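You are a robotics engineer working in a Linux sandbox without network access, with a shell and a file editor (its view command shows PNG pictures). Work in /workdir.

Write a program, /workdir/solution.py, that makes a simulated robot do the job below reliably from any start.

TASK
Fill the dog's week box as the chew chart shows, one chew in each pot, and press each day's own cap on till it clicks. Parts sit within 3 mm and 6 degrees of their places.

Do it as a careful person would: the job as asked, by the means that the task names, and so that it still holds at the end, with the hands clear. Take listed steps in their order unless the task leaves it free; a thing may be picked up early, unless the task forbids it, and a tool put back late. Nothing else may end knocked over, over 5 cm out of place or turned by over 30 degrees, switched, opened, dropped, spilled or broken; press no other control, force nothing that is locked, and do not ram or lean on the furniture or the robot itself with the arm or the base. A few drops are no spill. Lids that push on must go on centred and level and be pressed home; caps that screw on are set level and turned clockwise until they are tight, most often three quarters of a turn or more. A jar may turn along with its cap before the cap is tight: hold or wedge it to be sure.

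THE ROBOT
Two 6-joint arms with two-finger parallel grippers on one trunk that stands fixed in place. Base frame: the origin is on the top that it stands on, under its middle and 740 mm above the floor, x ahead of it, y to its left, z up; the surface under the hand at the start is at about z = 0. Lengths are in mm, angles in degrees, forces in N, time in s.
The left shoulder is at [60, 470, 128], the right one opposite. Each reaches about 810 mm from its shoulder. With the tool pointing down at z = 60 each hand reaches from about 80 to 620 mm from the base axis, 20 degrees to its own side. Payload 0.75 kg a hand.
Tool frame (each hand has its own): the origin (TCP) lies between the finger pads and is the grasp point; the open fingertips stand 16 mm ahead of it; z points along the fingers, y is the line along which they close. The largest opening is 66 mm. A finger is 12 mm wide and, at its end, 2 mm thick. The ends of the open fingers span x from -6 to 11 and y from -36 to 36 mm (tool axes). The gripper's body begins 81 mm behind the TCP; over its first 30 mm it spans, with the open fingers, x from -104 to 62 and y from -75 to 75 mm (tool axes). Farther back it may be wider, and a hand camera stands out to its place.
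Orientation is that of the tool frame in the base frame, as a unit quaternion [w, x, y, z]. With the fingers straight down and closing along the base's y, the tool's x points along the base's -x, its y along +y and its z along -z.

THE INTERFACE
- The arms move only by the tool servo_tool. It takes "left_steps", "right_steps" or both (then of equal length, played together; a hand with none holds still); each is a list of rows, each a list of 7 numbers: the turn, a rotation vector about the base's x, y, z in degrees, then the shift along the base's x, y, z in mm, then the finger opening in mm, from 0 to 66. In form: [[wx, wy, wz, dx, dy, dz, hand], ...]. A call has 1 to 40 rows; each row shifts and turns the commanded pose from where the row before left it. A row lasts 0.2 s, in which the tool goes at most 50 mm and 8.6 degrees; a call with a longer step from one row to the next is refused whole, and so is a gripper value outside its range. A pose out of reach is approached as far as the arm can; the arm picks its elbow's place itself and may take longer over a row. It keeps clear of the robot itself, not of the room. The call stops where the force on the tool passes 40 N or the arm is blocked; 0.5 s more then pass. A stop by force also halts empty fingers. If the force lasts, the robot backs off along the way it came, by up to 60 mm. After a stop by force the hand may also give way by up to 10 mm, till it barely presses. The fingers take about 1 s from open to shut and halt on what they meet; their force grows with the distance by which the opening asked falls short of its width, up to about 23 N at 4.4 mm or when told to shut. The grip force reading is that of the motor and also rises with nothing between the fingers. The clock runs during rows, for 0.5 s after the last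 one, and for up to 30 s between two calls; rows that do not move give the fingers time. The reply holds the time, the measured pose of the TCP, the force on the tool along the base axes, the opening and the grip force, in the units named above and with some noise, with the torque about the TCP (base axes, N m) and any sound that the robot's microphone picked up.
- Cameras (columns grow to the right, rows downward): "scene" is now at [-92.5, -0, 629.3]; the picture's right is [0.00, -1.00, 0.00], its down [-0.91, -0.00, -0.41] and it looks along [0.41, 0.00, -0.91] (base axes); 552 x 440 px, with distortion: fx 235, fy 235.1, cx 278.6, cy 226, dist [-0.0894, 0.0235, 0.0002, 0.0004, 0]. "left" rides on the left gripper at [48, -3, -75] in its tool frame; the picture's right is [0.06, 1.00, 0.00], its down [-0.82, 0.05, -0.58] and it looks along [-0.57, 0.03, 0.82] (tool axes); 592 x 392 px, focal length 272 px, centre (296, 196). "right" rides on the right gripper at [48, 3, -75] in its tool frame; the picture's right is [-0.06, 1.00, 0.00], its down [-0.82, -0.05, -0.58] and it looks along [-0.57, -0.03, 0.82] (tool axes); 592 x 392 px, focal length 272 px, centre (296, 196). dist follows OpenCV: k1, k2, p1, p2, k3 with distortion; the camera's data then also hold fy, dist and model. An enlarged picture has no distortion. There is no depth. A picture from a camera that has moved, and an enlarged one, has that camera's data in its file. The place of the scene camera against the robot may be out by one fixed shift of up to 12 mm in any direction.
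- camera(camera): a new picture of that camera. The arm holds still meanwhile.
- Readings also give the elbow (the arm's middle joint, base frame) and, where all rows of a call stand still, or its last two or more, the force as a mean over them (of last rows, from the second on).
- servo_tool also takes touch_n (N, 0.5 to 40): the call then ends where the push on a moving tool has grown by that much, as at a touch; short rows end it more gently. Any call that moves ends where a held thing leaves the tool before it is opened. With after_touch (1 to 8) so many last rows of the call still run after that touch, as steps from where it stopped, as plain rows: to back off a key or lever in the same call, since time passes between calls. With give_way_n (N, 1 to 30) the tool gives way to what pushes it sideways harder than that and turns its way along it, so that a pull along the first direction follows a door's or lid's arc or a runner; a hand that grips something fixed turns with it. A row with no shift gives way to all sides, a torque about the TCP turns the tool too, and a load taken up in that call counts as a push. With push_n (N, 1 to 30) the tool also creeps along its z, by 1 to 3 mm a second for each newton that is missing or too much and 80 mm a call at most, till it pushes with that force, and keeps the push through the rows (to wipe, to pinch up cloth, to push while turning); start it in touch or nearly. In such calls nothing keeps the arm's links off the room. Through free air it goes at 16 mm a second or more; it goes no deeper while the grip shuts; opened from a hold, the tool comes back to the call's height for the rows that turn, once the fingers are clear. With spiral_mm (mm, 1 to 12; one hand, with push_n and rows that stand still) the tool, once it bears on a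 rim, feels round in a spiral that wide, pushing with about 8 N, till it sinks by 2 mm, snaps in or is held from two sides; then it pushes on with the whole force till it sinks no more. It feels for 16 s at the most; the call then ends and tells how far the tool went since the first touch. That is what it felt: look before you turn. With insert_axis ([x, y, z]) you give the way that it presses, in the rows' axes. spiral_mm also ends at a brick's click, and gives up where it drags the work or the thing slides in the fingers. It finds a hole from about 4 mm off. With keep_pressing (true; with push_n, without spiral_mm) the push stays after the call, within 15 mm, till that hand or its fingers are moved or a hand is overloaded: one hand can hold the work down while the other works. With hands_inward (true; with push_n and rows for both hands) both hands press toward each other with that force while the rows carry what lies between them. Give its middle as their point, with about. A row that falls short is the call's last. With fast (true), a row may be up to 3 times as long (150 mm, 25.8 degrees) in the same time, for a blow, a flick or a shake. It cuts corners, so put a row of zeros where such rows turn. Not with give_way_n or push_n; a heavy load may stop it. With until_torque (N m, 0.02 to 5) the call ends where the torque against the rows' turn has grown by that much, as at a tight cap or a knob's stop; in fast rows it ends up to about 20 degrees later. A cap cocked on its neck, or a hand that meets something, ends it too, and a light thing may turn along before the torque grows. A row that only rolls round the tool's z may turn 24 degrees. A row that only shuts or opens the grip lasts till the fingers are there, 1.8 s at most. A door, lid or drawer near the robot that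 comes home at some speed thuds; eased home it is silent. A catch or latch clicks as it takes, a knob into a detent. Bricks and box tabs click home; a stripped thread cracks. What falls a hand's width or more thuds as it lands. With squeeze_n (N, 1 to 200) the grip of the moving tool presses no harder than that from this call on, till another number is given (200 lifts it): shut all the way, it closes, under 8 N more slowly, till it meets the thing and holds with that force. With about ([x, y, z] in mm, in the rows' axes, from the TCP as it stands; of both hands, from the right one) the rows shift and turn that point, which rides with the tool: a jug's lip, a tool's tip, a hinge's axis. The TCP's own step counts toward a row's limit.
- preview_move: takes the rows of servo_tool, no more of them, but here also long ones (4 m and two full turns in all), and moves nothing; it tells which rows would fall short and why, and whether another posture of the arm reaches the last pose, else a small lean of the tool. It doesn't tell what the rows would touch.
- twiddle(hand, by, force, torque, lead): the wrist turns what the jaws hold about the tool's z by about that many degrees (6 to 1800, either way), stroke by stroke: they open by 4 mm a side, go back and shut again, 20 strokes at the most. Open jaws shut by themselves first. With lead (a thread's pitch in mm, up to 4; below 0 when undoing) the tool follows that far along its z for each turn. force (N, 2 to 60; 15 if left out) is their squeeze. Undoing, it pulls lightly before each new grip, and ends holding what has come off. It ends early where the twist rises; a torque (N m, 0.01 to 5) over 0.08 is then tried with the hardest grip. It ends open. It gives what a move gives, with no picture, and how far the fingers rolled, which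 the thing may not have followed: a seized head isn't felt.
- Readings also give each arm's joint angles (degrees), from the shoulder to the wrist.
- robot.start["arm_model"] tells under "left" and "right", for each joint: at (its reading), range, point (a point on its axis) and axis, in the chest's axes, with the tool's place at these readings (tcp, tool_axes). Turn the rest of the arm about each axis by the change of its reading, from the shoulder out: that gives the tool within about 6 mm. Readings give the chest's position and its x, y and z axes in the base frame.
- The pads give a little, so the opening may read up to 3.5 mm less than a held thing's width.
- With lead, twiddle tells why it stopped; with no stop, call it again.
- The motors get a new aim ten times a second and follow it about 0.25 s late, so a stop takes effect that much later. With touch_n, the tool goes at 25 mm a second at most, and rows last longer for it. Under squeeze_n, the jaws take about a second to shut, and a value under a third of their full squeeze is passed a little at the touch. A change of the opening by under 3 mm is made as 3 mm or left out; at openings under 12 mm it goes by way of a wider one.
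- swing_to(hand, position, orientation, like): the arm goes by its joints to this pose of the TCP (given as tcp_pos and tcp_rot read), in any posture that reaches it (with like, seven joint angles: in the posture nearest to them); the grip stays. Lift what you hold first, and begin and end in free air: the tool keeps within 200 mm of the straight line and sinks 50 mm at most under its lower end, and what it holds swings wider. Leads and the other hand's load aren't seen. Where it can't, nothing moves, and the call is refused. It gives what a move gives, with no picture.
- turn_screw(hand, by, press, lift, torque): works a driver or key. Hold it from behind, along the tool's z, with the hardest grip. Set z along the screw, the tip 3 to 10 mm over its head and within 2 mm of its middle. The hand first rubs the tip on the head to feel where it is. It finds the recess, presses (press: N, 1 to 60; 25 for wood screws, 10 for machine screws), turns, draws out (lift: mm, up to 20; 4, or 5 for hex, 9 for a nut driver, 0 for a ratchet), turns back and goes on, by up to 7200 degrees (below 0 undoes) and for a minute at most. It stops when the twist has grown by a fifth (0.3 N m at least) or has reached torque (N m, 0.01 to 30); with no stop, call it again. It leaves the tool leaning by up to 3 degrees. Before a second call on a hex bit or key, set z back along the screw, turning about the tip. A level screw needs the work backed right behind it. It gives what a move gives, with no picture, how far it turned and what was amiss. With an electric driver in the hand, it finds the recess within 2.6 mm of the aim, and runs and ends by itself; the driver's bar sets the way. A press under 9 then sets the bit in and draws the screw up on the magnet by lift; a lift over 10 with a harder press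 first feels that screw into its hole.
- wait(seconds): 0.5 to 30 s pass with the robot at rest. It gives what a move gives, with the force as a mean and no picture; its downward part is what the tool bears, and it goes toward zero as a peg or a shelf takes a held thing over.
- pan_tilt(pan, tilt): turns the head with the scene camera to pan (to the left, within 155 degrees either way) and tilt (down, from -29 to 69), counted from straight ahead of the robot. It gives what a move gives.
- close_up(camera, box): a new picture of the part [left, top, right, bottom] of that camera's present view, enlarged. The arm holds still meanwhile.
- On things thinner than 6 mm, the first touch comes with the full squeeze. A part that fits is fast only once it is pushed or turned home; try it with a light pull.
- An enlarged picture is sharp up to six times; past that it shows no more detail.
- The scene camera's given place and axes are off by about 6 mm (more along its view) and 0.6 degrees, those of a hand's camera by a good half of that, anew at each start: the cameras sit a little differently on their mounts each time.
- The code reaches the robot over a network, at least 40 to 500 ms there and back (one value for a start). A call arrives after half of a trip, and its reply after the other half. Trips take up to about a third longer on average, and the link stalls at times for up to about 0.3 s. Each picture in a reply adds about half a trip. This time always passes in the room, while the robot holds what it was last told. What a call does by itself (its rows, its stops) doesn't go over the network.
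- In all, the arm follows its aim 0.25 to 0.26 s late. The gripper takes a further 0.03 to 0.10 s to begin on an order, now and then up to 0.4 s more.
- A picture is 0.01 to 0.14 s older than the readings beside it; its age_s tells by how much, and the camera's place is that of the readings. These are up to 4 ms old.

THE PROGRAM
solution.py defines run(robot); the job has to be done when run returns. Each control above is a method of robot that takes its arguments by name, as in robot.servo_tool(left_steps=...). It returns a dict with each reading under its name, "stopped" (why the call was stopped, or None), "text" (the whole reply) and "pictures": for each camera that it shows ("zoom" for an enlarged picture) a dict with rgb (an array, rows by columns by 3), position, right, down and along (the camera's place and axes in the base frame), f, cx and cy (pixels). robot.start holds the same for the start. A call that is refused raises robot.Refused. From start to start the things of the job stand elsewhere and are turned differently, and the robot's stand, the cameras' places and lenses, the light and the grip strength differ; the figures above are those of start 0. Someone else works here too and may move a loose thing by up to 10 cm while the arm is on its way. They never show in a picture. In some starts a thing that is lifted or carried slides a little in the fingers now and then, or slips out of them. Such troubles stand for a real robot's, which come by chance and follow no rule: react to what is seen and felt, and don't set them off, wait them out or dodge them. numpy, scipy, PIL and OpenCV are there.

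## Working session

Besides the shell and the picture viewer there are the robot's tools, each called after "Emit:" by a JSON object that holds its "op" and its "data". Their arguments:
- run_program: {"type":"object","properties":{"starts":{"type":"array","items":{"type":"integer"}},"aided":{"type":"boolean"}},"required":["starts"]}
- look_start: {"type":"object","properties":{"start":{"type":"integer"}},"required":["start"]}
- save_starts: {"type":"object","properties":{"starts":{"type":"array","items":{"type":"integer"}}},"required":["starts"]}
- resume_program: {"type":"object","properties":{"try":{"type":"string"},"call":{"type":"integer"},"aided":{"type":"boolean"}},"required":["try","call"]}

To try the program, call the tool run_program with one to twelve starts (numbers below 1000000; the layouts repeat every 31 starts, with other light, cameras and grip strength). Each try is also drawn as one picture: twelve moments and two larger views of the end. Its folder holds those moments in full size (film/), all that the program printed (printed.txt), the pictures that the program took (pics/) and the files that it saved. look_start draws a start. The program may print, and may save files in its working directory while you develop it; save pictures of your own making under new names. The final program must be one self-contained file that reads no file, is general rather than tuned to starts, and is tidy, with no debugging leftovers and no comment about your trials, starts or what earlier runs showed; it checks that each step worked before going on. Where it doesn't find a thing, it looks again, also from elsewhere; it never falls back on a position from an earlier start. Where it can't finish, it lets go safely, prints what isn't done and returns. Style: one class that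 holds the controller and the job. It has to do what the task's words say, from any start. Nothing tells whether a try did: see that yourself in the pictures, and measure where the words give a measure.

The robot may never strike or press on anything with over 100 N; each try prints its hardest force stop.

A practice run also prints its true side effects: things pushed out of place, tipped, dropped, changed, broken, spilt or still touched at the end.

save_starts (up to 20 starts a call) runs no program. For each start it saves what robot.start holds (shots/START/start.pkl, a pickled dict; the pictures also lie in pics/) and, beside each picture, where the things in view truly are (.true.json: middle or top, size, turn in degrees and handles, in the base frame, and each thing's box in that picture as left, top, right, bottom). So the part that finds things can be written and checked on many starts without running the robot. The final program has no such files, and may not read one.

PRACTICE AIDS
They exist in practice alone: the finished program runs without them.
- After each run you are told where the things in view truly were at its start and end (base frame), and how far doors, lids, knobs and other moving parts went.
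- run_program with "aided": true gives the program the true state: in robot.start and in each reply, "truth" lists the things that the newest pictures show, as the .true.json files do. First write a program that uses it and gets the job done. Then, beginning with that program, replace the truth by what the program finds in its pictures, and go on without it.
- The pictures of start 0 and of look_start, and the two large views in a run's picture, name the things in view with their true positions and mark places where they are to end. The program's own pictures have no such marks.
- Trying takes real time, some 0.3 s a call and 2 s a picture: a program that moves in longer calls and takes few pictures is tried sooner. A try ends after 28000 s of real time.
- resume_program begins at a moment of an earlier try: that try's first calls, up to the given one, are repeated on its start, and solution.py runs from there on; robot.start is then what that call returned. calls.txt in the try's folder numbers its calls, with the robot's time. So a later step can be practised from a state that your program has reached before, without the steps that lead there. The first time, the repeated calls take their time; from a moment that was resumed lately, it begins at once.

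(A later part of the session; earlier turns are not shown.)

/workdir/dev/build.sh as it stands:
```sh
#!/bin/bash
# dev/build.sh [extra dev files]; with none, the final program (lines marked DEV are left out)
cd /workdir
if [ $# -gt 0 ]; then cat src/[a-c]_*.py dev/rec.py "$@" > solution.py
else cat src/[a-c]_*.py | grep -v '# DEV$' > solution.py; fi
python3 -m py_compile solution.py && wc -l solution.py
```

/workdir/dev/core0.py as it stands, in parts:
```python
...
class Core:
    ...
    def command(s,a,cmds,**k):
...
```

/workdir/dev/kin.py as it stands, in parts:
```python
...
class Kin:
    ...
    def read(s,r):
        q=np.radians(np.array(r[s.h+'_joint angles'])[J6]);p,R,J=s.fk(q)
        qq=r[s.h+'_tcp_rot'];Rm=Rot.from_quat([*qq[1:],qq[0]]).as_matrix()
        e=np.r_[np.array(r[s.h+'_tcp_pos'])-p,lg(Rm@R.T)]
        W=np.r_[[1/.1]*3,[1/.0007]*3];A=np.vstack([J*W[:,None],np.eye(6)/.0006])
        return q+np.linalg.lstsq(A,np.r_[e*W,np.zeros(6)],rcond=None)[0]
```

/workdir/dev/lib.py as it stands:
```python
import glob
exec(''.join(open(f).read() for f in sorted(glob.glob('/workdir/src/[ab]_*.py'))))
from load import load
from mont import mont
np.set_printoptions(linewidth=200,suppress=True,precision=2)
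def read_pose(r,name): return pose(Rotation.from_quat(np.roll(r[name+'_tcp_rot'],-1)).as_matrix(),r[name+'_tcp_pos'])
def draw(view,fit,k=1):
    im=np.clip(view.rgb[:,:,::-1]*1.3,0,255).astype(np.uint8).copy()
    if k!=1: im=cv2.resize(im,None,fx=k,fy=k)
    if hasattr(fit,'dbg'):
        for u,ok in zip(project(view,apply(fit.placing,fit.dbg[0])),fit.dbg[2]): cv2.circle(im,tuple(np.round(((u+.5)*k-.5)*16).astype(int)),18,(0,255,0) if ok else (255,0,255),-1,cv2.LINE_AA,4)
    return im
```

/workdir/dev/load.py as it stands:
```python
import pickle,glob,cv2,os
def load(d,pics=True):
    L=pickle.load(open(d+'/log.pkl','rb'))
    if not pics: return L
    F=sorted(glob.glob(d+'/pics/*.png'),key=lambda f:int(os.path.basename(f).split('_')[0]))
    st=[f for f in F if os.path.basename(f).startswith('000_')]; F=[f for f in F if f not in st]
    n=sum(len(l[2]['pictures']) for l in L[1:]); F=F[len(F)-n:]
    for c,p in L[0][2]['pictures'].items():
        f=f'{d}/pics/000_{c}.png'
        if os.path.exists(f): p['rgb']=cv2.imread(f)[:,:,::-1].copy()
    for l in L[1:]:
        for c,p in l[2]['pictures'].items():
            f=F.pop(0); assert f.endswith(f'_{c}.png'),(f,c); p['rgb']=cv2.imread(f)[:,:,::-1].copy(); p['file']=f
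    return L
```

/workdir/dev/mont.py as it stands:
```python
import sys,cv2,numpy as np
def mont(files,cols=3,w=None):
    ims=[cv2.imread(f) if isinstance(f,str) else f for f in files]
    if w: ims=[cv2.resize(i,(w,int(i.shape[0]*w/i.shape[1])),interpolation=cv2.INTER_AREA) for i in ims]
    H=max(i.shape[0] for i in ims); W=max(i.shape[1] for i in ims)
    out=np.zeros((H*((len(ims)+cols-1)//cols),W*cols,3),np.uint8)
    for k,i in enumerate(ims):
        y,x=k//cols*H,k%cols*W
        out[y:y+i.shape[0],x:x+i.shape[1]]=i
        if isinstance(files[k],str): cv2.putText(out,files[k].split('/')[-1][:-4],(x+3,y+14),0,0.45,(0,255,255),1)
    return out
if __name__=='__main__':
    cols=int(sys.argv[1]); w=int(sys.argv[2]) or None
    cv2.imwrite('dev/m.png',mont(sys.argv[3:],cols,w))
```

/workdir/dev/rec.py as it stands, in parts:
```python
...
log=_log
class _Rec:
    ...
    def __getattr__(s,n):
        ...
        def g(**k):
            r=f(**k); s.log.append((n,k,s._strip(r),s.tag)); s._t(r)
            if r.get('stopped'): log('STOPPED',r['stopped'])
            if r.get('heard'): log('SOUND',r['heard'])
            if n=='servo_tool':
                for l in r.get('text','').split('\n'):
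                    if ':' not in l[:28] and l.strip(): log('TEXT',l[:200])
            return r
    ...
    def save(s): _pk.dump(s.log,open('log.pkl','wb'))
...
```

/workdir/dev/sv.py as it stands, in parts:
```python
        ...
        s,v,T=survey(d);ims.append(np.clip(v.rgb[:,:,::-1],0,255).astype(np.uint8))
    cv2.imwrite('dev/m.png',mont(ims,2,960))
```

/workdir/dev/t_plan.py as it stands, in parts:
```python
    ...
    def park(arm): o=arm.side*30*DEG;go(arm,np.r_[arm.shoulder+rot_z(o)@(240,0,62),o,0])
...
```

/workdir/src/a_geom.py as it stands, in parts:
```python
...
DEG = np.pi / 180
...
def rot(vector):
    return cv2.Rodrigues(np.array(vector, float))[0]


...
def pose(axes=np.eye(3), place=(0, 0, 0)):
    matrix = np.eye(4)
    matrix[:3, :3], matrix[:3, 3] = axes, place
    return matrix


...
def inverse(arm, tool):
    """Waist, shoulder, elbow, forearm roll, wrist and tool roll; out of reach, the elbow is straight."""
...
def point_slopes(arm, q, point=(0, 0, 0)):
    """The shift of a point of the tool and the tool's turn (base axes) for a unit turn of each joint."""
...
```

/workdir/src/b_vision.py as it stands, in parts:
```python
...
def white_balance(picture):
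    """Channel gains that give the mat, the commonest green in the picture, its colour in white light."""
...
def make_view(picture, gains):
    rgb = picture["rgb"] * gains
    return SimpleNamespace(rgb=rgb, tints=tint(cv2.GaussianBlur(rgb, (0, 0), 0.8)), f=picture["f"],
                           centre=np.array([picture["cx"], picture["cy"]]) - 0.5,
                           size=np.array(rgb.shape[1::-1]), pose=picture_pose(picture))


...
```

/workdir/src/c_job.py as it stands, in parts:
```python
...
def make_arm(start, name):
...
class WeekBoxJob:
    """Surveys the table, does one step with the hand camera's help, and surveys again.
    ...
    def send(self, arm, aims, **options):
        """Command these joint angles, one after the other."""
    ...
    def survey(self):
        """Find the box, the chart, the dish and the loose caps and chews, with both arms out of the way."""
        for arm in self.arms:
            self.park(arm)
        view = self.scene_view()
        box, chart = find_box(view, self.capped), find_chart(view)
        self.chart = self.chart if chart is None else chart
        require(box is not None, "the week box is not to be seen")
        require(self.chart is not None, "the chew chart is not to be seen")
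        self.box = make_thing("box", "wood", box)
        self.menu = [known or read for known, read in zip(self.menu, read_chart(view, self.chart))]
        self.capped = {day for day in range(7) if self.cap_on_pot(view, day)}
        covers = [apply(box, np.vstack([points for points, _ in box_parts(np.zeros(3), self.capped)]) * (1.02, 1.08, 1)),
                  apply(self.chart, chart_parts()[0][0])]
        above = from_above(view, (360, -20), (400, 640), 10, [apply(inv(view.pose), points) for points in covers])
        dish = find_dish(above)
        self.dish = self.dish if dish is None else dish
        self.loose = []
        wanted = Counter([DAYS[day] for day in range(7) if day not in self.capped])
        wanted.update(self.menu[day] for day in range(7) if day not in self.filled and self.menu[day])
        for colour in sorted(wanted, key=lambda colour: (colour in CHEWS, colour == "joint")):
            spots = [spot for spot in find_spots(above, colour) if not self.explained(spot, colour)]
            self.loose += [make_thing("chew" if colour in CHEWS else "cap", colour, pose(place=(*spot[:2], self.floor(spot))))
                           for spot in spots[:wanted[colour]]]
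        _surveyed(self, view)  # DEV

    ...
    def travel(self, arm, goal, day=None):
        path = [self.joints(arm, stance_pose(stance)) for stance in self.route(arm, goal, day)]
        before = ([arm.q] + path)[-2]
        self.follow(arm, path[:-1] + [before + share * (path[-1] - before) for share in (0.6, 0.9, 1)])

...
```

```bash
cd /workdir && grep -hE "SURVEY|TROUBLE|STOP|TEXT|END|engaged|seat|SOUND" runs/011_start0/dev.txt | cut -c1-150 | sed 's/filled.*capped/capped/' | head -70; grep END runs/011_start1/dev.txt
```

```text
[2] TEXT left joints allow a turn about the tool's z of: [170.0, -170.0]
[4] TEXT right joints allow a turn about the tool's z of: [170.0, -170.0]
[11] SURVEY box [153.93 -19.05] -86.71 pots ------- capped [] loose sun(474,-471) mon(296,-241) tue(374,-483) wed(424,-234) thu(267,-76) fri
[12] TEXT left joints allow a turn about the tool's z of: [170.0, -180.0]
[14] TEXT left joints allow a turn about the tool's z of: [170.0, -180.0]
[16] TEXT left joints allow a turn about the tool's z of: [170.0, -180.0]
[18] TEXT left joints allow a turn about the tool's z of: [170.0, -180.0]
[19] TEXT left joints allow a turn about the tool's z of: [170.0, -180.0]
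[20] TEXT left joints allow a turn about the tool's z of: [170.0, -180.0]
[21] TEXT left joints allow a turn about the tool's z of: [170.0, -180.0]
[22] TEXT left joints allow a turn about the tool's z of: [180.0, -170.0]
[24] TEXT left joints allow a turn about the tool's z of: [180.0, -170.0]
[25] TEXT left joints allow a turn about the tool's z of: [180.0, -170.0]
[26] TEXT left joints allow a turn about the tool's z of: [180.0, -170.0]
[27] TEXT left joints allow a turn about the tool's z of: [180.0, -170.0]
[28] TEXT left joints allow a turn about the tool's z of: [170.0, -170.0]
[29] TEXT left joints allow a turn about the tool's z of: [170.0, -170.0]
[35] SURVEY box [153.91 -19.04] -86.71 pots ------- capped [] loose sun(474,-471) mon(296,-241) tue(374,-483) wed(424,-234) thu(266,-76) fri
[36] TEXT right joints allow a turn about the tool's z of: [160.0, -180.0]
[38] TEXT right joints allow a turn about the tool's z of: [160.0, -180.0]
[40] TEXT right joints allow a turn about the tool's z of: [170.0, -180.0]
[42] TEXT right joints allow a turn about the tool's z of: [170.0, -180.0]
[43] TEXT right joints allow a turn about the tool's z of: [170.0, -180.0]
[44] TEXT right joints allow a turn about the tool's z of: [170.0, -180.0]
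[45] TEXT right joints allow a turn about the tool's z of: [170.0, -180.0]
[46] TEXT right joints allow a turn about the tool's z of: [180.0, -160.0]
[48] TEXT right joints allow a turn about the tool's z of: [180.0, -160.0]
[50] TEXT right joints allow a turn about the tool's z of: [180.0, -160.0]
[52] TEXT right joints allow a turn about the tool's z of: [180.0, -160.0]
[53] TEXT right joints allow a turn about the tool's z of: [180.0, -160.0]
[54] TEXT right joints allow a turn about the tool's z of: [180.0, -160.0]
[55] TEXT right joints allow a turn about the tool's z of: [180.0, -160.0]
[57] TEXT right joints allow a turn about the tool's z of: [180.0, -160.0]
[58] TEXT right joints allow a turn about the tool's z of: [170.0, -170.0]
[64] SURVEY box [153.89 -21.42] -86.9 pots ------j capped [] loose sun(474,-471) mon(296,-241) tue(374,-483) wed(424,-234) thu(266,-76) fri
[65] TEXT left joints allow a turn about the tool's z of: [190.0, -150.0]
[67] TEXT left joints allow a turn about the tool's z of: [190.0, -150.0]
[69] TEXT left joints allow a turn about the tool's z of: [230.0, -120.0]
[71] TEXT left joints allow a turn about the tool's z of: [230.0, -120.0]
[72] TEXT left joints allow a turn about the tool's z of: [230.0, -120.0]
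[73] TEXT left joints allow a turn about the tool's z of: [230.0, -120.0]
[74] TEXT left joints allow a turn about the tool's z of: [230.0, -120.0]
[75] TEXT left joints allow a turn about the tool's z of: [160.0, -180.0]
[77] TEXT left joints allow a turn about the tool's z of: [160.0, -180.0]
[79] TEXT left joints allow a turn about the tool's z of: [160.0, -180.0]
[80] TEXT left joints allow a turn about the tool's z of: [160.0, -180.0]
[81] TEXT left joints allow a turn about the tool's z of: [160.0, -180.0]
[82] TEXT left joints allow a turn about the tool's z of: [160.0, -180.0]
[83] TEXT left joints allow a turn about the tool's z of: [160.0, -180.0]
[85] TEXT left joints allow a turn about the tool's z of: [160.0, -180.0]
[86] TEXT left joints allow a turn about the tool's z of: [170.0, -170.0]
[92] SURVEY box [153.94 -21.19] -86.87 pots -----sj capped [] loose sun(474,-471) mon(296,-241) tue(374,-483) wed(424,-234) thu(266,-76)
[93] TEXT left joints allow a turn about the tool's z of: [180.0, -160.0]
[95] TEXT left joints allow a turn about the tool's z of: [180.0, -160.0]
[97] TEXT left joints allow a turn about the tool's z of: [180.0, -160.0]
[98] TEXT left joints allow a turn about the tool's z of: [180.0, -160.0]
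[99] TEXT left joints allow a turn about the tool's z of: [180.0, -160.0]
[100] TEXT left joints allow a turn about the tool's z of: [180.0, -160.0]
[101] TEXT left joints allow a turn about the tool's z of: [180.0, -160.0]
[102] TEXT left joints allow a turn about the tool's z of: [180.0, -160.0]
[103] TEXT left joints allow a turn about the tool's z of: [170.0, -170.0]
[105] TEXT left joints allow a turn about the tool's z of: [170.0, -170.0]
[107] TEXT left joints allow a turn about the tool's z of: [170.0, -170.0]
[108] TEXT left joints allow a turn about the tool's z of: [170.0, -170.0]
[109] TEXT left joints allow a turn about the tool's z of: [170.0, -170.0]
[110] TEXT left joints allow a turn about the tool's z of: [170.0, -170.0]
[112] TEXT left joints allow a turn about the tool's z of: [170.0, -170.0]
[113] TEXT left joints allow a turn about the tool's z of: [170.0, -170.0]
[119] SURVEY box [154.28 -20.92] -86.82 pots ----jsj capped [] loose sun(474,-471) mon(296,-241) tue(374,-483) wed(424,-234) thu(266,
[120] TEXT left joints allow a turn about the tool's z of: [170.0, -170.0]
[966] END calls 967 real 1730.65 sim 1953.4
```

```bash
cd /workdir && cat > dev/tr.py <<'EOF'
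# montage of the last fit pictures before each trouble: tr.py rundir... [k per trouble]
import sys,glob,cv2,re
sys.path.insert(0,'dev');from mont import mont
ims=[];K=int(sys.argv[1]);seen=set()
for d in sys.argv[2:]:
    F=sorted(glob.glob(d+'/fit_*.jpg'))
    for l in open(d+'/dev.txt'):
        if 'TROUBLE' in l and 'to be seen' not in l:
            n=int(l[1:].split(']')[0]);key=(d,l.split('TROUBLE')[1])
            if key in seen: continue
            seen.add(key);print(d[5:],l.strip())
            for f in [f for f in F if int(f.split('fit_')[1][:4])<=n][-K:]:
                im=cv2.imread(f);cv2.putText(im,d.split('start')[1],(4,40),0,.6,(0,255,255),2);ims.append(im)
cv2.imwrite('dev/m.png',mont(ims[:16],4 if len(ims)>6 else 3,480 if len(ims)>6 else 592))
EOF
python3 dev/tr.py 2 runs/011_start0 runs/011_start1
```

```text
011_start0 [520] TROUBLE the monday cap does not go over its pot
011_start1 [76] TROUBLE the skin chew is not where it was
011_start1 [358] TROUBLE the friday cap sits askew in the fingers
011_start1 [398] TROUBLE the friday cap lies askew
011_start1 [424] TROUBLE the thursday cap sits askew in the fingers
011_start1 [485] TROUBLE the wednesday cap sits askew in the fingers
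```

View /workdir/dev/m.png

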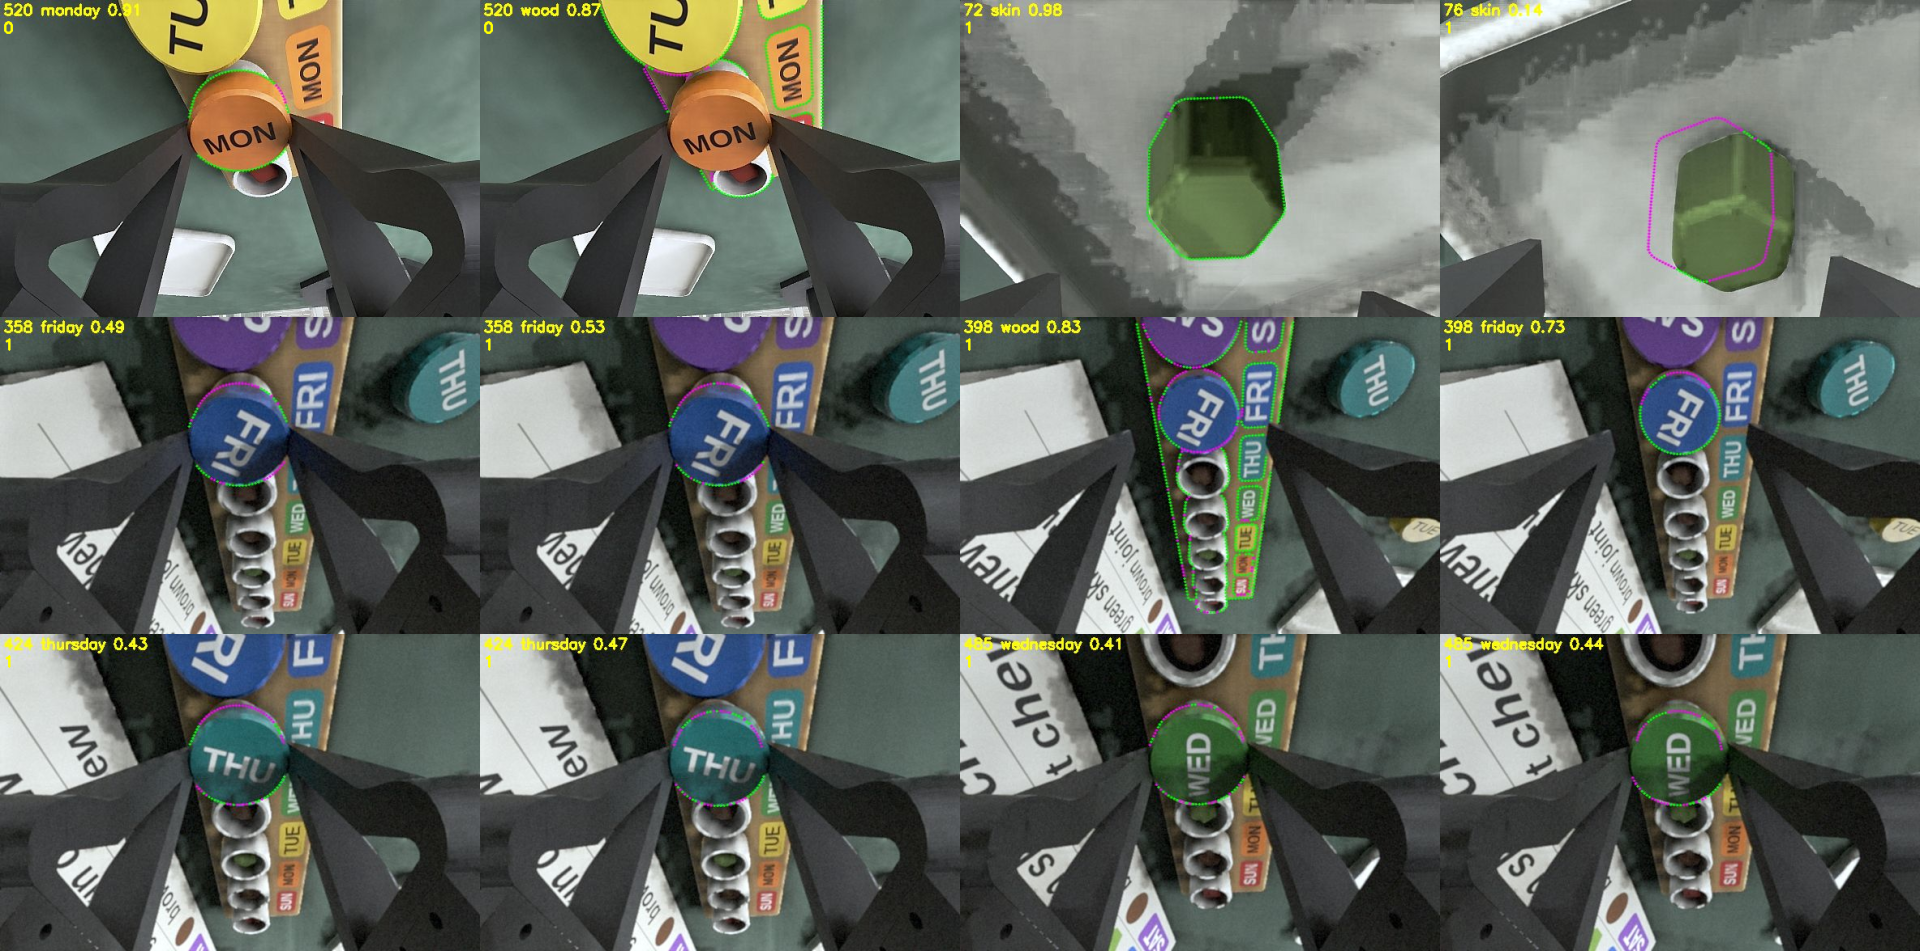

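```bash
cd /workdir && sed -i "s/if ':' not in l\[:28\] and l.strip(): log/if ':' not in l[:28] and l.strip() and 'joints allow' not in l: log/" dev/rec.py && sed -i '/joints allow/d' runs/011_start*/dev.txt; grep -hE "SURVEY" runs/011_start0/dev.txt runs/011_start1/dev.txt| sed 's/.*pots \(.......\).*/\1/' | uniq | tr '\n' ' '; echo; grep -hE "TROUBLE|STOP|TEXT|END|engaged|seat|SOUND" runs/011_start0/dev.txt | cut -c1-110 | grep -v "not to be seen"; grep -hE "engaged|seat" runs/011_start1/dev.txt;  sed -n '/^\[48[0-9]\] plan\|^\[47[0-9]\] plan\|^\[49[0-9]\] plan/,/TROUBLE/p' runs/011_start0/dev.txt | grep -v fit | tail -28
```

```text
------- ------j -----sj ----jsj ---jjsj --sjjsj -jsjjsj fjsjjsj fjsjjs- fjsjj-- fjsj--- fjs---- fj----- ------- ------j ----j-j ---jj-j --sjj-j -jsjj-j fjsjj-j fjsjjsj fjsjjs- fjsjj-- fj-jj-- 
[258] engaged [ 0.37 -0.48 31.75] 0.97
[262] seat 6 [-0.65 -0.3   0.93] 2.34 0.79
[270] SOUND snap
[302] engaged [ 0.61 -0.28 30.96] 1.21
[306] seat 5 [-0.06 -0.14  1.29] 2.27 0.74
[315] SOUND snap
[342] engaged [ 0.53 -0.41 31.94] 0.81
[346] seat 4 [-0.12 -0.47  1.39] 2.0 0.59
[353] SOUND snap
[387] engaged [-0.23  0.03 33.96] 0.16
[393] engaged [-0.04 -0.07 32.06] 0.37
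[397] seat 3 [ 0.12 -0.47  1.28] 1.39 0.51
[404] SOUND snap
[440] engaged [ 0.63 -0.25 31.36] 1.62
[444] seat 2 [ 0.2  -0.02  1.48] 0.59 0.89
[451] SOUND snap
[499] engaged [-1.01  0.77 34.73] 1.4
[513] engaged [-0.28  0.38 33.69] 1.73
[520] engaged [ 0.08 -0.55 35.8 ] 2.06
[520] TROUBLE the monday cap does not go over its pot
[566] engaged [ 0.25 -0.35 33.62] 1.68
[575] engaged [-0.2  -0.22 33.2 ] 2.15
[592] engaged [ 0.82 -0.51 34.6 ] 3.36
[592] TROUBLE the monday cap does not go over its pot
[631] engaged [ 0.73  0.24 30.88] 1.29
[635] seat 0 [0.18 0.22 1.47] 1.75 0.86
[647] STOPPED stopped in row 5 (right hand): the force on the tool passed its limit at 40 N (the readings are 
[647] SOUND snap
[647] TEXT stopped in row 5 (right hand): the force on the tool passed its limit at 40 N (the readings are fro
[677] engaged [-0.58  0.09 32.07] 1.14
[681] seat 1 [ 0.03 -0.16  1.45] 0.87 0.62
[689] SOUND snap
[746] END calls 747 real 1148.96 sim 1127.3
[317] engaged [ 0.51  0.46 30.03] 0.23
[321] seat 6 [-0.12  0.03  0.99] 1.13 0.71
[394] engaged [-4.51  0.38 24.54] 2.94
[398] seat 5 [-1.91 -0.69 -0.47] 5.89 0.73
[553] engaged [ 0.11  0.19 35.5 ] 0.43
[561] engaged [-0.67 -0.23 31.31] 0.9
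[565] seat 2 [ 0.05 -0.37  1.12] 0.79 0.86
[603] engaged [ 0.2   0.34 30.42] 2.87
[607] seat 1 [-0.17  0.03  0.33] 3.86 0.73
[684] engaged [-1.09  0.1  31.51] 2.52
[688] seat 0 [-0.32 -0.05  0.73] 1.97 0.8
[706] seat 5 [-0.56 -0.44  0.53] 0.82 0.67
```

```bash
cd /workdir && python3 - <<'EOF'
import sys;sys.path.insert(0,'dev')
from lib import *
L=load('runs/011_start1');g=white_balance(L[0][2]['pictures']['right']);print(g)
ims=[]
for n in (358,424,485):
    p=L[n][2]['pictures']['right'];v=make_view(p,g)
    ims.append(cv2.resize(np.clip(v.rgb[60:230,210:380,::-1]*1.6,0,255).astype(np.uint8),None,fx=3.5,fy=3.5,interpolation=cv2.INTER_CUBIC))
    if n==424:
        for r in range(78,112,2): t=v.tints[r,296];print(r,v.rgb[r,294:299].mean(0).round(),'hue %.0f sat %.2f'%(np.arctan2(t[1],t[0])/DEG,np.hypot(*t)))
cv2.imwrite('dev/m.png',mont(ims,3,595))
EOF
```

```text
[0.93 1.   1.07]
78 [23. 20. 27.] hue -73 sat 0.09
80 [34. 26. 19.] hue 59 sat 0.12
82 [65. 60. 54.] hue 64 sat 0.06
84 [56. 52. 47.] hue 66 sat 0.05
86 [42. 44. 42.] hue 153 sat 0.01
88 [38. 40. 42.] hue -120 sat 0.03
90 [39. 43. 46.] hue -123 sat 0.06
92 [39. 49. 56.] hue -128 sat 0.10
94 [39. 57. 62.] hue -140 sat 0.14
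96 [38. 60. 66.] hue -141 sat 0.16
98 [46. 79. 82.] hue -144 sat 0.19
100 [41. 80. 83.] hue -145 sat 0.22
102 [39. 80. 82.] hue -147 sat 0.23
104 [29. 72. 74.] hue -148 sat 0.28
106 [14. 58. 60.] hue -148 sat 0.35
108 [13. 61. 60.] hue -151 sat 0.37
110 [14. 59. 61.] hue -149 sat 0.37
```

View /workdir/dev/m.png

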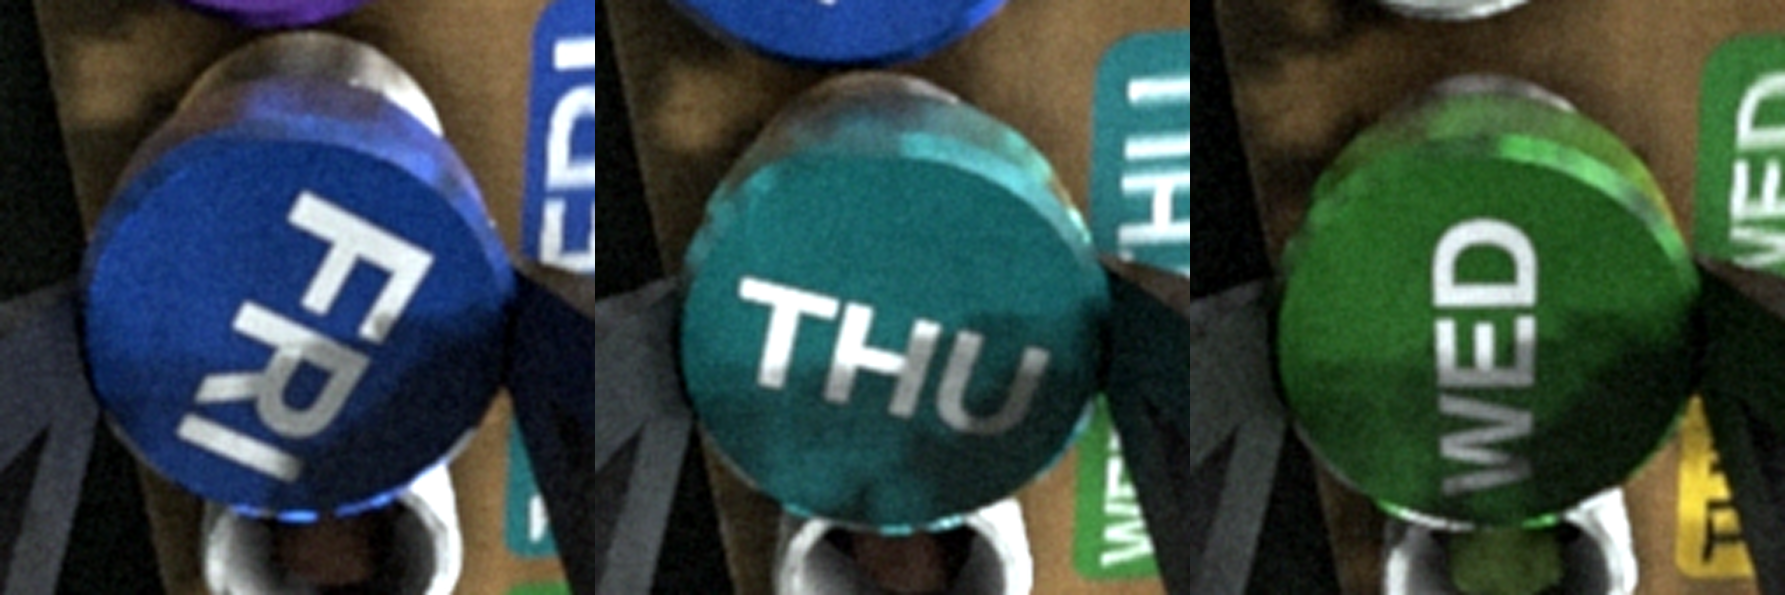

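```bash
cd /workdir && python3 - <<'EOF'
import sys;sys.path.insert(0,'dev')
from lib import *
import pickle
exec(open('src/c_job.py').read())
L=load('runs/011_start0',False);arm=make_arm(pickle.load(open('shots/0/start.pkl','rb')),'right')
T=open('runs/011_start0/dev.txt').read().split('\n')
for n in range(476,521):
    c,k,r,_=L[n]
    if c=='servo_tool':
        q=inverse(arm,read_pose(r,'right'));print(n,len(k['right_steps']),'q',q/DEG,'p',np.array(r['right_tcp_pos']),'F',r['right_force'])
    else:
        t={t['name']:t for t in r.get('truth',[])}
        if 'monday cap' in t and 'week box' in t:
            b=t['week box'];print(n,'   true',np.array(t['monday cap']['centre'])-(0,0,8),t['monday cap']['tilt'],b['centre'],b['yaw'],[l.split('] ')[1] for l in T if l.startswith(f'[{n}]') and 'fit' not in l])
EOF
grep plan runs/011_start0/dev.txt | tail -5
```

```text
476 7 q [77.16 47.64 53.89  1.68 68.7  -0.28] p [177.8  71.3  77.4] F [-2.1, -11.7, -3.9]
477    true [174.  76.  54.] 1 [165.0, -18.0, 18.0] -87.0 ['line_up [-1.06  0.72]']
478 7 q [77.15 47.7  53.65  2.07 68.6  -0.4 ] p [177.   72.9  78.3] F [0.5, 3.7, -1.4]
479    true [173.  77.  54.] 1 [165.0, -18.0, 18.0] -87.0 ['line_up [ 0.05 -1.  ]']
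480 7 q [77.16 47.63 53.4   2.02 69.24 -0.36] p [176.8  71.9  80. ] F [-2.6, -12.3, -4.1]
481    true [173.  76.  56.] 1 [165.0, -18.0, 18.0] -87.0 ['line_up [0.05 0.3 ]']
482 9 q [77.24 49.36 53.19  1.81 69.32 -0.16] p [176.4  70.9  64.4] F [0.5, 1.2, -1.1]
483 7 q [77.25 49.48 52.94  1.65 69.44 -0.27] p [177.   71.4  64.6] F [-0.2, -5.4, -1.8]
484 7 q [77.31 49.57 52.73  1.56 69.47 -0.19] p [176.9  72.2  64.9] F [-0.9, -2.7, -0.2]
485    true [173.  76.  41.] 0 [165.0, -18.0, 18.0] -87.0 ['line_up [-0.39 -0.56]']
486 7 q [77.31 49.54 52.63  1.49 69.49 -0.16] p [177.2  72.5  65.6] F [-1.1, -8.2, -3.5]
487    true [173.  76.  42.] 0 [165.0, -18.0, 18.0] -87.0 ['line_up [-0.43 -0.84]']
488 7 q [77.31 49.57 52.51  1.49 69.59 -0.15] p [177.2  72.7  66. ] F [-1.7, -4.6, -2.7]
489    true [173.  77.  42.] 0 [165.0, -18.0, 18.0] -87.0 ['line_up [-0.4  -0.92]']
490 7 q [77.36 49.54 52.53  1.48 69.6  -0.11] p [176.8  72.7  66.2] F [0.0, -3.1, -0.7]
491    true [173.  77.  42.] 0 [165.0, -18.0, 18.0] -87.0 ['line_up [-0.33 -0.88]']
492 7 q [77.32 49.49 52.56  1.58 69.55 -0.17] p [176.8  72.8  66.5] F [0.2, -0.8, -1.7]
493    true [173.  77.  43.] 0 [165.0, -18.0, 18.0] -87.0 ['line_up [-0.32 -1.02]']
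494 7 q [77.37 49.44 52.58  1.69 69.91  0.01] p [175.7  71.7  66.7] F [-2.3, -10.3, -3.8]
495    true [172.  76.  43.] 1 [165.0, -18.0, 18.0] -87.0 ['line_up [1.01 0.26]']
496 7 q [77.45 49.54 52.03  1.19 70.16  0.15] p [176.9  73.   68.7] F [0.1, -1.6, -0.7]
497    true [173.  77.  45.] 0 [165.0, -18.0, 18.0] -87.0 ['line_up [-0.44 -0.89]']
498 9 q [77.45 50.66 51.92  1.16 70.19  0.15] p [176.8  72.1  58.4] F [-2.6, -10.2, -2.0]
499    true [173.  76.  34.] 2 [165.0, -18.0, 18.0] -87.0 ['engaged [-1.01  0.77 34.73']
500 7 q [77.41 50.54 51.46  1.33 70.06  0.07] p [177.2  74.8  62.2] F [1.0, 5.6, -0.8]
501    true [173.  79.  38.] 1 [165.0, -18.0, 18.0] -87.0 ['line_up [-0.7  -3.43]']
502 7 q [77.44 50.49 52.1   1.37 69.88  0.08] p [176.3  72.7  59.2] F [0.4, 3.3, 0.2]
503    true [172.  77.  35.] 2 [165.0, -18.0, 18.0] -87.0 ['line_up [ 0.02 -2.04]']
504 7 q [77.44 50.62 51.83  1.31 70.51  0.1 ] p [176.3  71.6  59.2] F [-1.1, -6.1, -2.2]
505    true [172.  75.  35.] 2 [165.0, -18.0, 18.0] -87.0 ['line_up [-0.13 -0.62]']
506 7 q [77.45 50.64 51.7   1.31 70.62  0.11] p [176.2  71.8  59.7] F [-1.0, -4.7, -2.2]
507    true [172.  75.  36.] 2 [165.0, -18.0, 18.0] -87.0 ['line_up [-0.07 -0.79]']
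508 7 q [77.41 50.48 51.84  1.28 70.97 -0.  ] p [176.3  70.1  60.3] F [-2.5, -10.5, -3.1]
509    true [172.  74.  36.] 2 [165.0, -18.0, 18.0] -87.0 ['line_up [-0.07  1.09]']
510 7 q [77.46 50.5  51.75  1.23 70.63  0.06] p [176.3  71.7  60.8] F [1.2, 7.9, 1.0]
511    true [172.  75.  37.] 2 [165.0, -18.0, 18.0] -87.0 ['line_up [-0.31 -0.55]']
512 8 q [77.43 50.89 51.61  1.28 70.78 -0.06] p [176.4  71.3  57.7] F [0.0, -1.5, -0.2]
513    true [172.  75.  34.] 2 [165.0, -18.0, 18.0] -87.0 ['engaged [-0.28  0.38 33.69']
514 7 q [77.48 50.67 51.53  1.31 70.77  0.05] p [176.   72.1  60.3] F [0.1, 1.4, -2.4]
515 7 q [77.45 50.46 51.51  1.35 70.68  0.01] p [176.3  72.7  62.5] F [3.9, 14.6, 0.5]
516    true [172.  76.  38.] 2 [165.0, -18.0, 18.0] -87.0 ['line_up [-0.02 -1.24]']
517 7 q [77.44 50.42 51.51  1.22 71.1  -0.11] p [176.4  71.2  62.6] F [2.3, 8.3, -0.5]
518    true [172.  75.  38.] 2 [165.0, -18.0, 18.0] -87.0 ['line_up [-0.08  0.1 ]']
519 8 q [77.5  50.89 51.18  1.32 71.47  0.08] p [175.5  71.1  59.8] F [-1.7, -6.9, -1.0]
520    true [172.  75.  36.] 3 [165.0, -18.0, 18.0] -87.0 ['engaged [ 0.08 -0.55 35.8 ', 'TROUBLE the monday cap does not go over its pot']
[414] plan 2 tuesday cap 0.06 right [ 374.53 -483.85    9.5     0.      0.  ] [164.71  26.18  38.5    1.36   0.  ] True
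[461] plan 1 monday cap 0.47 right [ 296.91 -241.75    9.5     0.79    0.17] [162.22  71.63  38.5    1.36   0.17] True
[536] plan 1 monday cap 0.43 right [277.44 -40.03   9.5    1.05   0.17] [162.22  71.63  38.5    1.36   0.17] True
[607] plan 0 sunday cap 1.62 right [ 475.02 -471.55    9.5    -0.52    0.35] [159.97 117.56  38.5    1.36   0.35] True
[656] plan 1 monday cap 0.48 left [361.33   1.18   9.5   -1.05   0.17] [162.17  71.34  38.5   -1.26   0.17] True
```

```bash
cd /workdir && cat > dev/jd.py <<'EOF'
from lib import *
import pickle
from scipy.optimize import least_squares
exec(open('src/c_job.py').read())
def calls(d,name):
    L=load(d,False);st=dict(L[0][2]);st['pictures']={name:dict(st['pictures'][name],rgb=np.full((30,30,3),(56,72,65),np.uint8))};arm=make_arm(st,name)
    C=arm.command.copy();q=inverse(arm,read_pose(st,name));out=[]
    for n,(c,k,r,_) in enumerate(L):
        if c not in('servo_tool','wait','pan_tilt'): continue
        q1=inverse(arm,read_pose(r,name))
        if name+'_steps' in k:
            if r['stopped']: break
            Cs=[C]
            for row in k[name+'_steps']: C=pose(rot(np.array(row[:3])*DEG)@C[:3,:3],C[:3,3]+row[3:6]);Cs.append(C)
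            w=np.r_[r[name+'_force'],1000*np.array(r[name+'_ft_torque'])]
            out.append(SimpleNamespace(n=n,Cs=Cs,q0=q,q=q1,tau=point_slopes(arm,q1).T@w/1000,t=r['time_s'],open=k[name+'_steps'][-1][6],w=w))
        q=q1
    return arm,out
def shifted(C,x): return pose(rot(x[3:6]*DEG)@C[:3,:3],C[:3,3]+x[:3])
def grav(q):
    a=q[...,1];b=a+q[...,2];c=np.sin(b)*np.cos(q[...,4])+np.cos(b)*np.sin(q[...,4])*np.cos(q[...,3])
    return np.stack([np.ones_like(a),np.sin(a),np.sin(b),c],-1)
if __name__=='__main__':
  for d in ('runs/011_start0','runs/011_start1'):
    for name in ('left','right'):
        arm,O=calls(d,name);Q=np.array([o.q for o in O]);TA=np.array([o.tau for o in O]);G=grav(Q)
        def res(x,show=False):
            D=(np.array([inverse(arm,shifted(o.Cs[-1],x)) for o in O])-Q)/DEG;R=[]
            for j in range(6):
                A=np.c_[TA[:,j],G if j in(1,2,4) else G[:,:1]];c=np.linalg.lstsq(A,D[:,j],rcond=None)[0];R.append(D[:,j]-A@c)
                if show: print('  j',j,'deg/Nm, gravity',c,'res %.3f'%R[-1].std(),'sd of d %.3f'%D[:,j].std(),'tau sd %.2f'%TA[:,j].std())
            return np.r_[np.concatenate(R),x/[30,30,30,1,1,1]]
        x=least_squares(res,np.zeros(6),loss='soft_l1',f_scale=.2,max_nfev=8).x;print(d,name,len(O),x);res(x,True)
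EOF
python3 dev/jd.py
```

```text
runs/011_start0 left 138 [-1.02  0.41  0.98 -0.22 -0.02  0.75]
  j 0 deg/Nm, gravity [-0.02 -0.05] res 0.125 sd of d 0.125 tau sd 0.28
  j 1 deg/Nm, gravity [-0.21 -0.49 -0.92 -0.04 -0.38] res 0.290 sd of d 0.504 tau sd 1.54
  j 2 deg/Nm, gravity [-0.07  0.07  0.16 -0.71 -0.95] res 0.205 sd of d 0.264 tau sd 1.80
  j 3 deg/Nm, gravity [-0.33  0.05] res 0.201 sd of d 0.204 tau sd 0.11
  j 4 deg/Nm, gravity [ 0.02 -0.31 -0.23  0.73  0.86] res 0.186 sd of d 0.204 tau sd 0.78
  j 5 deg/Nm, gravity [ 0.63 -0.83] res 0.309 sd of d 0.310 tau sd 0.03
runs/011_start0 right 267 [-0.82 -1.29 -1.07 -0.03  0.05 -0.15]
  j 0 deg/Nm, gravity [-0.03  0.18] res 0.123 sd of d 0.123 tau sd 0.27
  j 1 deg/Nm, gravity [-0.23  2.29 -0.76 -2.66  0.01] res 0.298 sd of d 0.737 tau sd 2.62
  j 2 deg/Nm, gravity [-0.07 -1.03 -0.47  1.5  -1.33] res 0.239 sd of d 0.356 tau sd 2.59
  j 3 deg/Nm, gravity [ 0.01 -0.37] res 0.143 sd of d 0.143 tau sd 0.11
  j 4 deg/Nm, gravity [-0.11 -1.46  0.46  0.57  1.26] res 0.224 sd of d 0.356 tau sd 1.08
  j 5 deg/Nm, gravity [0.27 0.56] res 0.220 sd of d 0.220 tau sd 0.03
runs/011_start1 left 220 [ 0.55  0.2  -3.83 -0.07 -0.01  0.08]
  j 0 deg/Nm, gravity [-0.01 -0.04] res 0.126 sd of d 0.126 tau sd 0.28
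  j 1 deg/Nm, gravity [-0.24  1.36 -0.99 -1.79 -0.84] res 0.263 sd of d 0.702 tau sd 2.26
  j 2 deg/Nm, gravity [-0.08 -0.63 -0.13  0.81 -0.08] res 0.204 sd of d 0.274 tau sd 2.13
  j 3 deg/Nm, gravity [-0.17  0.2 ] res 0.196 sd of d 0.197 tau sd 0.13
  j 4 deg/Nm, gravity [-0.02 -1.57  0.16  1.01  0.2 ] res 0.194 sd of d 0.231 tau sd 0.79
  j 5 deg/Nm, gravity [-0.5  -0.24] res 0.249 sd of d 0.249 tau sd 0.03
runs/011_start1 right 344 [-0.54  1.73  9.39  0.31  0.18 -0.43]
  j 0 deg/Nm, gravity [0.04 0.17] res 0.163 sd of d 0.164 tau sd 0.26
  j 1 deg/Nm, gravity [-0.17 -3.28 -1.1   2.48  1.03] res 0.365 sd of d 0.514 tau sd 1.39
  j 2 deg/Nm, gravity [-0.09  0.81  0.82 -2.4  -0.54] res 0.336 sd of d 0.420 tau sd 1.71
  j 3 deg/Nm, gravity [-0.15 -0.26] res 0.140 sd of d 0.141 tau sd 0.11
  j 4 deg/Nm, gravity [-0.    2.07 -1.01 -0.63 -0.47] res 0.253 sd of d 0.378 tau sd 0.75
  j 5 deg/Nm, gravity [-0.41  0.89] res 0.187 sd of d 0.187 tau sd 0.03
```

```bash
cd /workdir && python3 - <<'EOF'
import sys;sys.path.insert(0,'dev')
from jd import *
arm,O=calls('runs/011_start0','right');x=np.array([-0.82,-1.29,-1.07,-0.03,0.05,-0.15])
for o in O:
    if 466<=o.n<=498:
        A=np.array([inverse(arm,shifted(C,x)) for C in o.Cs])/DEG;q=o.q/DEG
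        print(o.n,'%.0f'%o.t,'dq',(o.q-o.q0)/DEG,'hold-q',A[-2]-q,'rest-q',A[-1]-q,'tau',o.tau[1:3])
L=load('runs/011_start0',False);print(L[490][2]['text'])
for j in range(6):
    d=np.array([(inverse(arm,shifted(o.Cs[-1],x))-o.q)[j] for o in O])/DEG;d-=d.mean();print(j,[round(float((d[k:]*d[:len(d)-k]).mean()/d.var()),2) for k in (1,2,3,5,8,12,20)])
EOF
```

```text
466 780 dq [ 0.17  2.28  1.86  0.35 -5.42  0.11] hold-q [ 0.4   0.87  0.45 -0.54 -1.16  1.1 ] rest-q [ 0.27 -0.26  0.03 -0.66 -0.94  0.97] tau [0.74 0.09]
467 783 dq [-0.07  1.45 -0.07  0.01 -0.13 -0.16] hold-q [ 0.31  0.85 -0.02 -0.56 -0.76  1.1 ] rest-q [ 0.31 -0.27  0.01 -0.57 -0.77  1.11] tau [ 0.7  -0.03]
468 784 dq [-0.05 -0.08  0.11  0.13 -0.18 -0.19] hold-q [ 0.36 -0.18 -0.11 -0.7  -0.59  1.3 ] rest-q [ 0.36 -0.18 -0.11 -0.7  -0.59  1.3 ] tau [-0.41 -1.14]
469 787 dq [ 0.05 -7.5  -4.85 -0.38 11.83  0.18] hold-q [ 0.2  -1.11 -0.28 -0.45 -0.45  1.13] rest-q [ 0.19  0.02  0.14 -0.33 -0.67  0.97] tau [-0.22 -0.63]
470 793 dq [ 35.54  38.14 -57.71  -0.53  20.32   3.78] hold-q [ 0.27 -2.31  0.28 -0.53 -0.57  0.44] rest-q [ 0.14 -1.2  -0.2  -0.43 -0.34  0.28] tau [0.83 0.48]
472 796 dq [-1.2   0.53  0.88  0.16 -2.77 -1.87] hold-q [ 0.12  0.37 -0.12 -0.4  -0.62  0.58] rest-q [ 0.25 -0.76 -0.52 -0.51 -0.42  0.73] tau [0.93 0.8 ]
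474 798 dq [ 0.02 -0.01  0.    0.49 -0.51  0.03] hold-q [ 0.18 -0.97 -0.38 -0.54 -0.41  0.51] rest-q [ 0.18 -0.97 -0.38 -0.64 -0.19  0.51] tau [0.47 0.32]
476 800 dq [ 0.03 -0.05 -0.27 -0.66  0.65  0.23] hold-q [ 0.18 -0.92 -0.11 -0.28 -0.45  0.31] rest-q [ 0.18 -0.92 -0.11 -0.18 -0.67  0.31] tau [2.51 4.07]
478 802 dq [-0.01  0.06 -0.24  0.39 -0.1  -0.12] hold-q [ 0.21 -1.04 -0.13 -0.37 -0.68  0.66] rest-q [ 0.21 -1.04 -0.13 -0.47 -0.45  0.66] tau [ 0.56 -0.53]
480 804 dq [ 0.01 -0.07 -0.25 -0.05  0.64  0.04] hold-q [ 0.19 -0.92 -0.12 -0.56 -0.6   0.5 ] rest-q [ 0.19 -0.92 -0.12 -0.46 -0.82  0.5 ] tau [2.63 4.29]
482 806 dq [ 0.09  1.73 -0.21 -0.21  0.09  0.19] hold-q [ 0.11  0.17 -0.27 -0.22 -0.58  0.34] rest-q [ 0.11 -0.96 -0.22 -0.23 -0.6   0.34] tau [0.79 0.28]
483 808 dq [ 0.    0.12 -0.25 -0.16  0.12 -0.11] hold-q [ 0.19  0.19 -0.22 -0.27 -0.61  0.64] rest-q [ 0.19 -0.94 -0.18 -0.27 -0.63  0.64] tau [1.36 2.  ]
484 810 dq [ 0.06  0.09 -0.21 -0.09  0.03  0.08] hold-q [ 0.14  0.24 -0.26 -0.34 -0.52  0.45] rest-q [ 0.14 -0.88 -0.21 -0.35 -0.54  0.45] tau [0.45 0.97]
486 812 dq [ 0.   -0.02 -0.09 -0.08  0.02  0.03] hold-q [ 0.2  -0.93 -0.33 -0.18 -0.15  0.51] rest-q [ 0.2  -0.93 -0.33 -0.28 -0.37  0.51] tau [2.22 3.04]
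488 814 dq [ 0.    0.03 -0.12 -0.    0.1   0.01] hold-q [ 0.19 -0.98 -0.29 -0.2  -0.09  0.52] rest-q [ 0.19 -0.98 -0.29 -0.3  -0.31  0.53] tau [1.53 1.86]
490 816 dq [ 0.04 -0.03  0.01 -0.01  0.01  0.04] hold-q [ 0.16 -0.93 -0.42 -0.19  0.06  0.49] rest-q [ 0.16 -0.93 -0.42 -0.29 -0.16  0.49] tau [0.5  0.94]
492 819 dq [-0.03 -0.05  0.03  0.1  -0.06 -0.06] hold-q [ 0.23 -0.91 -0.44 -0.29  0.19  0.59] rest-q [ 0.23 -0.91 -0.44 -0.39 -0.03  0.59] tau [0.98 0.73]
494 821 dq [ 0.05 -0.05  0.02  0.11  0.37  0.18] hold-q [ 0.15 -0.91 -0.43 -0.33 -0.12  0.35] rest-q [ 0.15 -0.91 -0.43 -0.43 -0.34  0.35] tau [2.5  3.72]
496 823 dq [ 0.08  0.1  -0.55 -0.5   0.24  0.13] hold-q [ 0.12 -1.05  0.14 -0.23 -0.87  0.4 ] rest-q [ 0.12 -1.05  0.14 -0.13 -0.65  0.4 ] tau [0.47 0.61]
498 825 dq [ 0.    1.12 -0.11 -0.03  0.04 -0.  ] hold-q [ 0.19  0.6  -0.4  -0.26 -0.36  0.53] rest-q [ 0.19 -0.53 -0.35 -0.26 -0.39  0.53] tau [1.89 3.46]
time_s: 816.5
left_tcp_pos: [269.5, 581.3, 194.7]
left_tcp_rot: [-0.001, -0.228, 0.974, -0.017]
left_force: [0.1, 0.2, 0.7]
left_ft_torque: [0.0, -0.01, 0.0]
left_gripper_width: 62.4
left_grip_force: 0.0
left_joint angles: [-29.5, -22.2, 0.0, 118.7, 1.8, 84.3, -3.5]
left_elbow: [9.0, 440.9, 428.0]
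right_tcp_pos: [176.8, 72.7, 66.2]
right_tcp_rot: [0.049, -0.621, 0.78, 0.055]
right_force: [0.0, -3.1, -0.7]
right_ft_torque: [0.07, -0.02, -0.03]
right_gripper_width: 42.0
right_grip_force: 22.9
right_joint angles: [77.3, 38.4, 0.0, 63.7, 1.5, 69.7, -0.2]
right_elbow: [111.0, -243.1, 326.0]
right joints allow a turn about the tool's z of: [170.0, -170.0]
chest position: [-0.0, 0.0, 128.0]
chest axes: [[1.0, 0.0, 0.0], [0.0, 1.0, 0.0], [0.0, 0.0, 1.0]]
head pan, tilt: [0.0, 60.0]
0 [0.69, 0.64, 0.62, 0.51, 0.45, 0.46, 0.38]
1 [0.69, 0.42, 0.16, -0.0, 0.09, 0.03, 0.13]
2 [0.69, 0.54, 0.43, 0.31, 0.24, 0.19, 0.12]
3 [0.23, 0.25, 0.24, 0.1, 0.05, -0.01, 0.1]
4 [0.74, 0.58, 0.52, 0.38, 0.37, 0.35, 0.29]
5 [0.44, 0.35, 0.33, 0.11, -0.07, -0.05, 0.08]
```

```bash
cd /workdir && cat > dev/exp5.py <<'EOF'
def run(robot):
    robot=_Rec(robot);s=WeekBoxJob(robot);a=s.arms[1];t0=_time.time()
    try:
        for x in s.arms: s.park(x)
        s.travel(a,np.r_[170,60,120,1.36,0.17]);E=np.eye(6)*DEG
        def go(aims,tag):
            q=a.q.copy();s.send(a,aims);log(tag,'dq',(a.q-q)/DEG,'d',(aims[-1]-a.q)/DEG,s.reply['right_force'],s.reply['right_ft_torque'])
        A=inverse(a,a.command)
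        for wig in (0,1):
          for j,st in ((4,.15),(4,-.15),(3,.15),(3,-.15)):
            for k in range(9):
                A=A+E[j]*st;go([A+E[5]*3*wig,A-E[5]*3*wig,A,A,A],f'wig{wig} j{j}')
        log('t servo',(_time.time()-t0)/len(robot.log))
        for c in ('right','scene'):
            t0=_time.time();[robot.camera(camera=c) for _ in range(3)];log('t cam',c,(_time.time()-t0)/3)
            t0=_time.time();[robot.close_up(camera=c,box=[100,100,300,250]) for _ in range(3)];log('t zoom',c,(_time.time()-t0)/3)
    finally: robot.save()
EOF
dev/build.sh dev/exp5.py
```

```text
1332 solution.py
```

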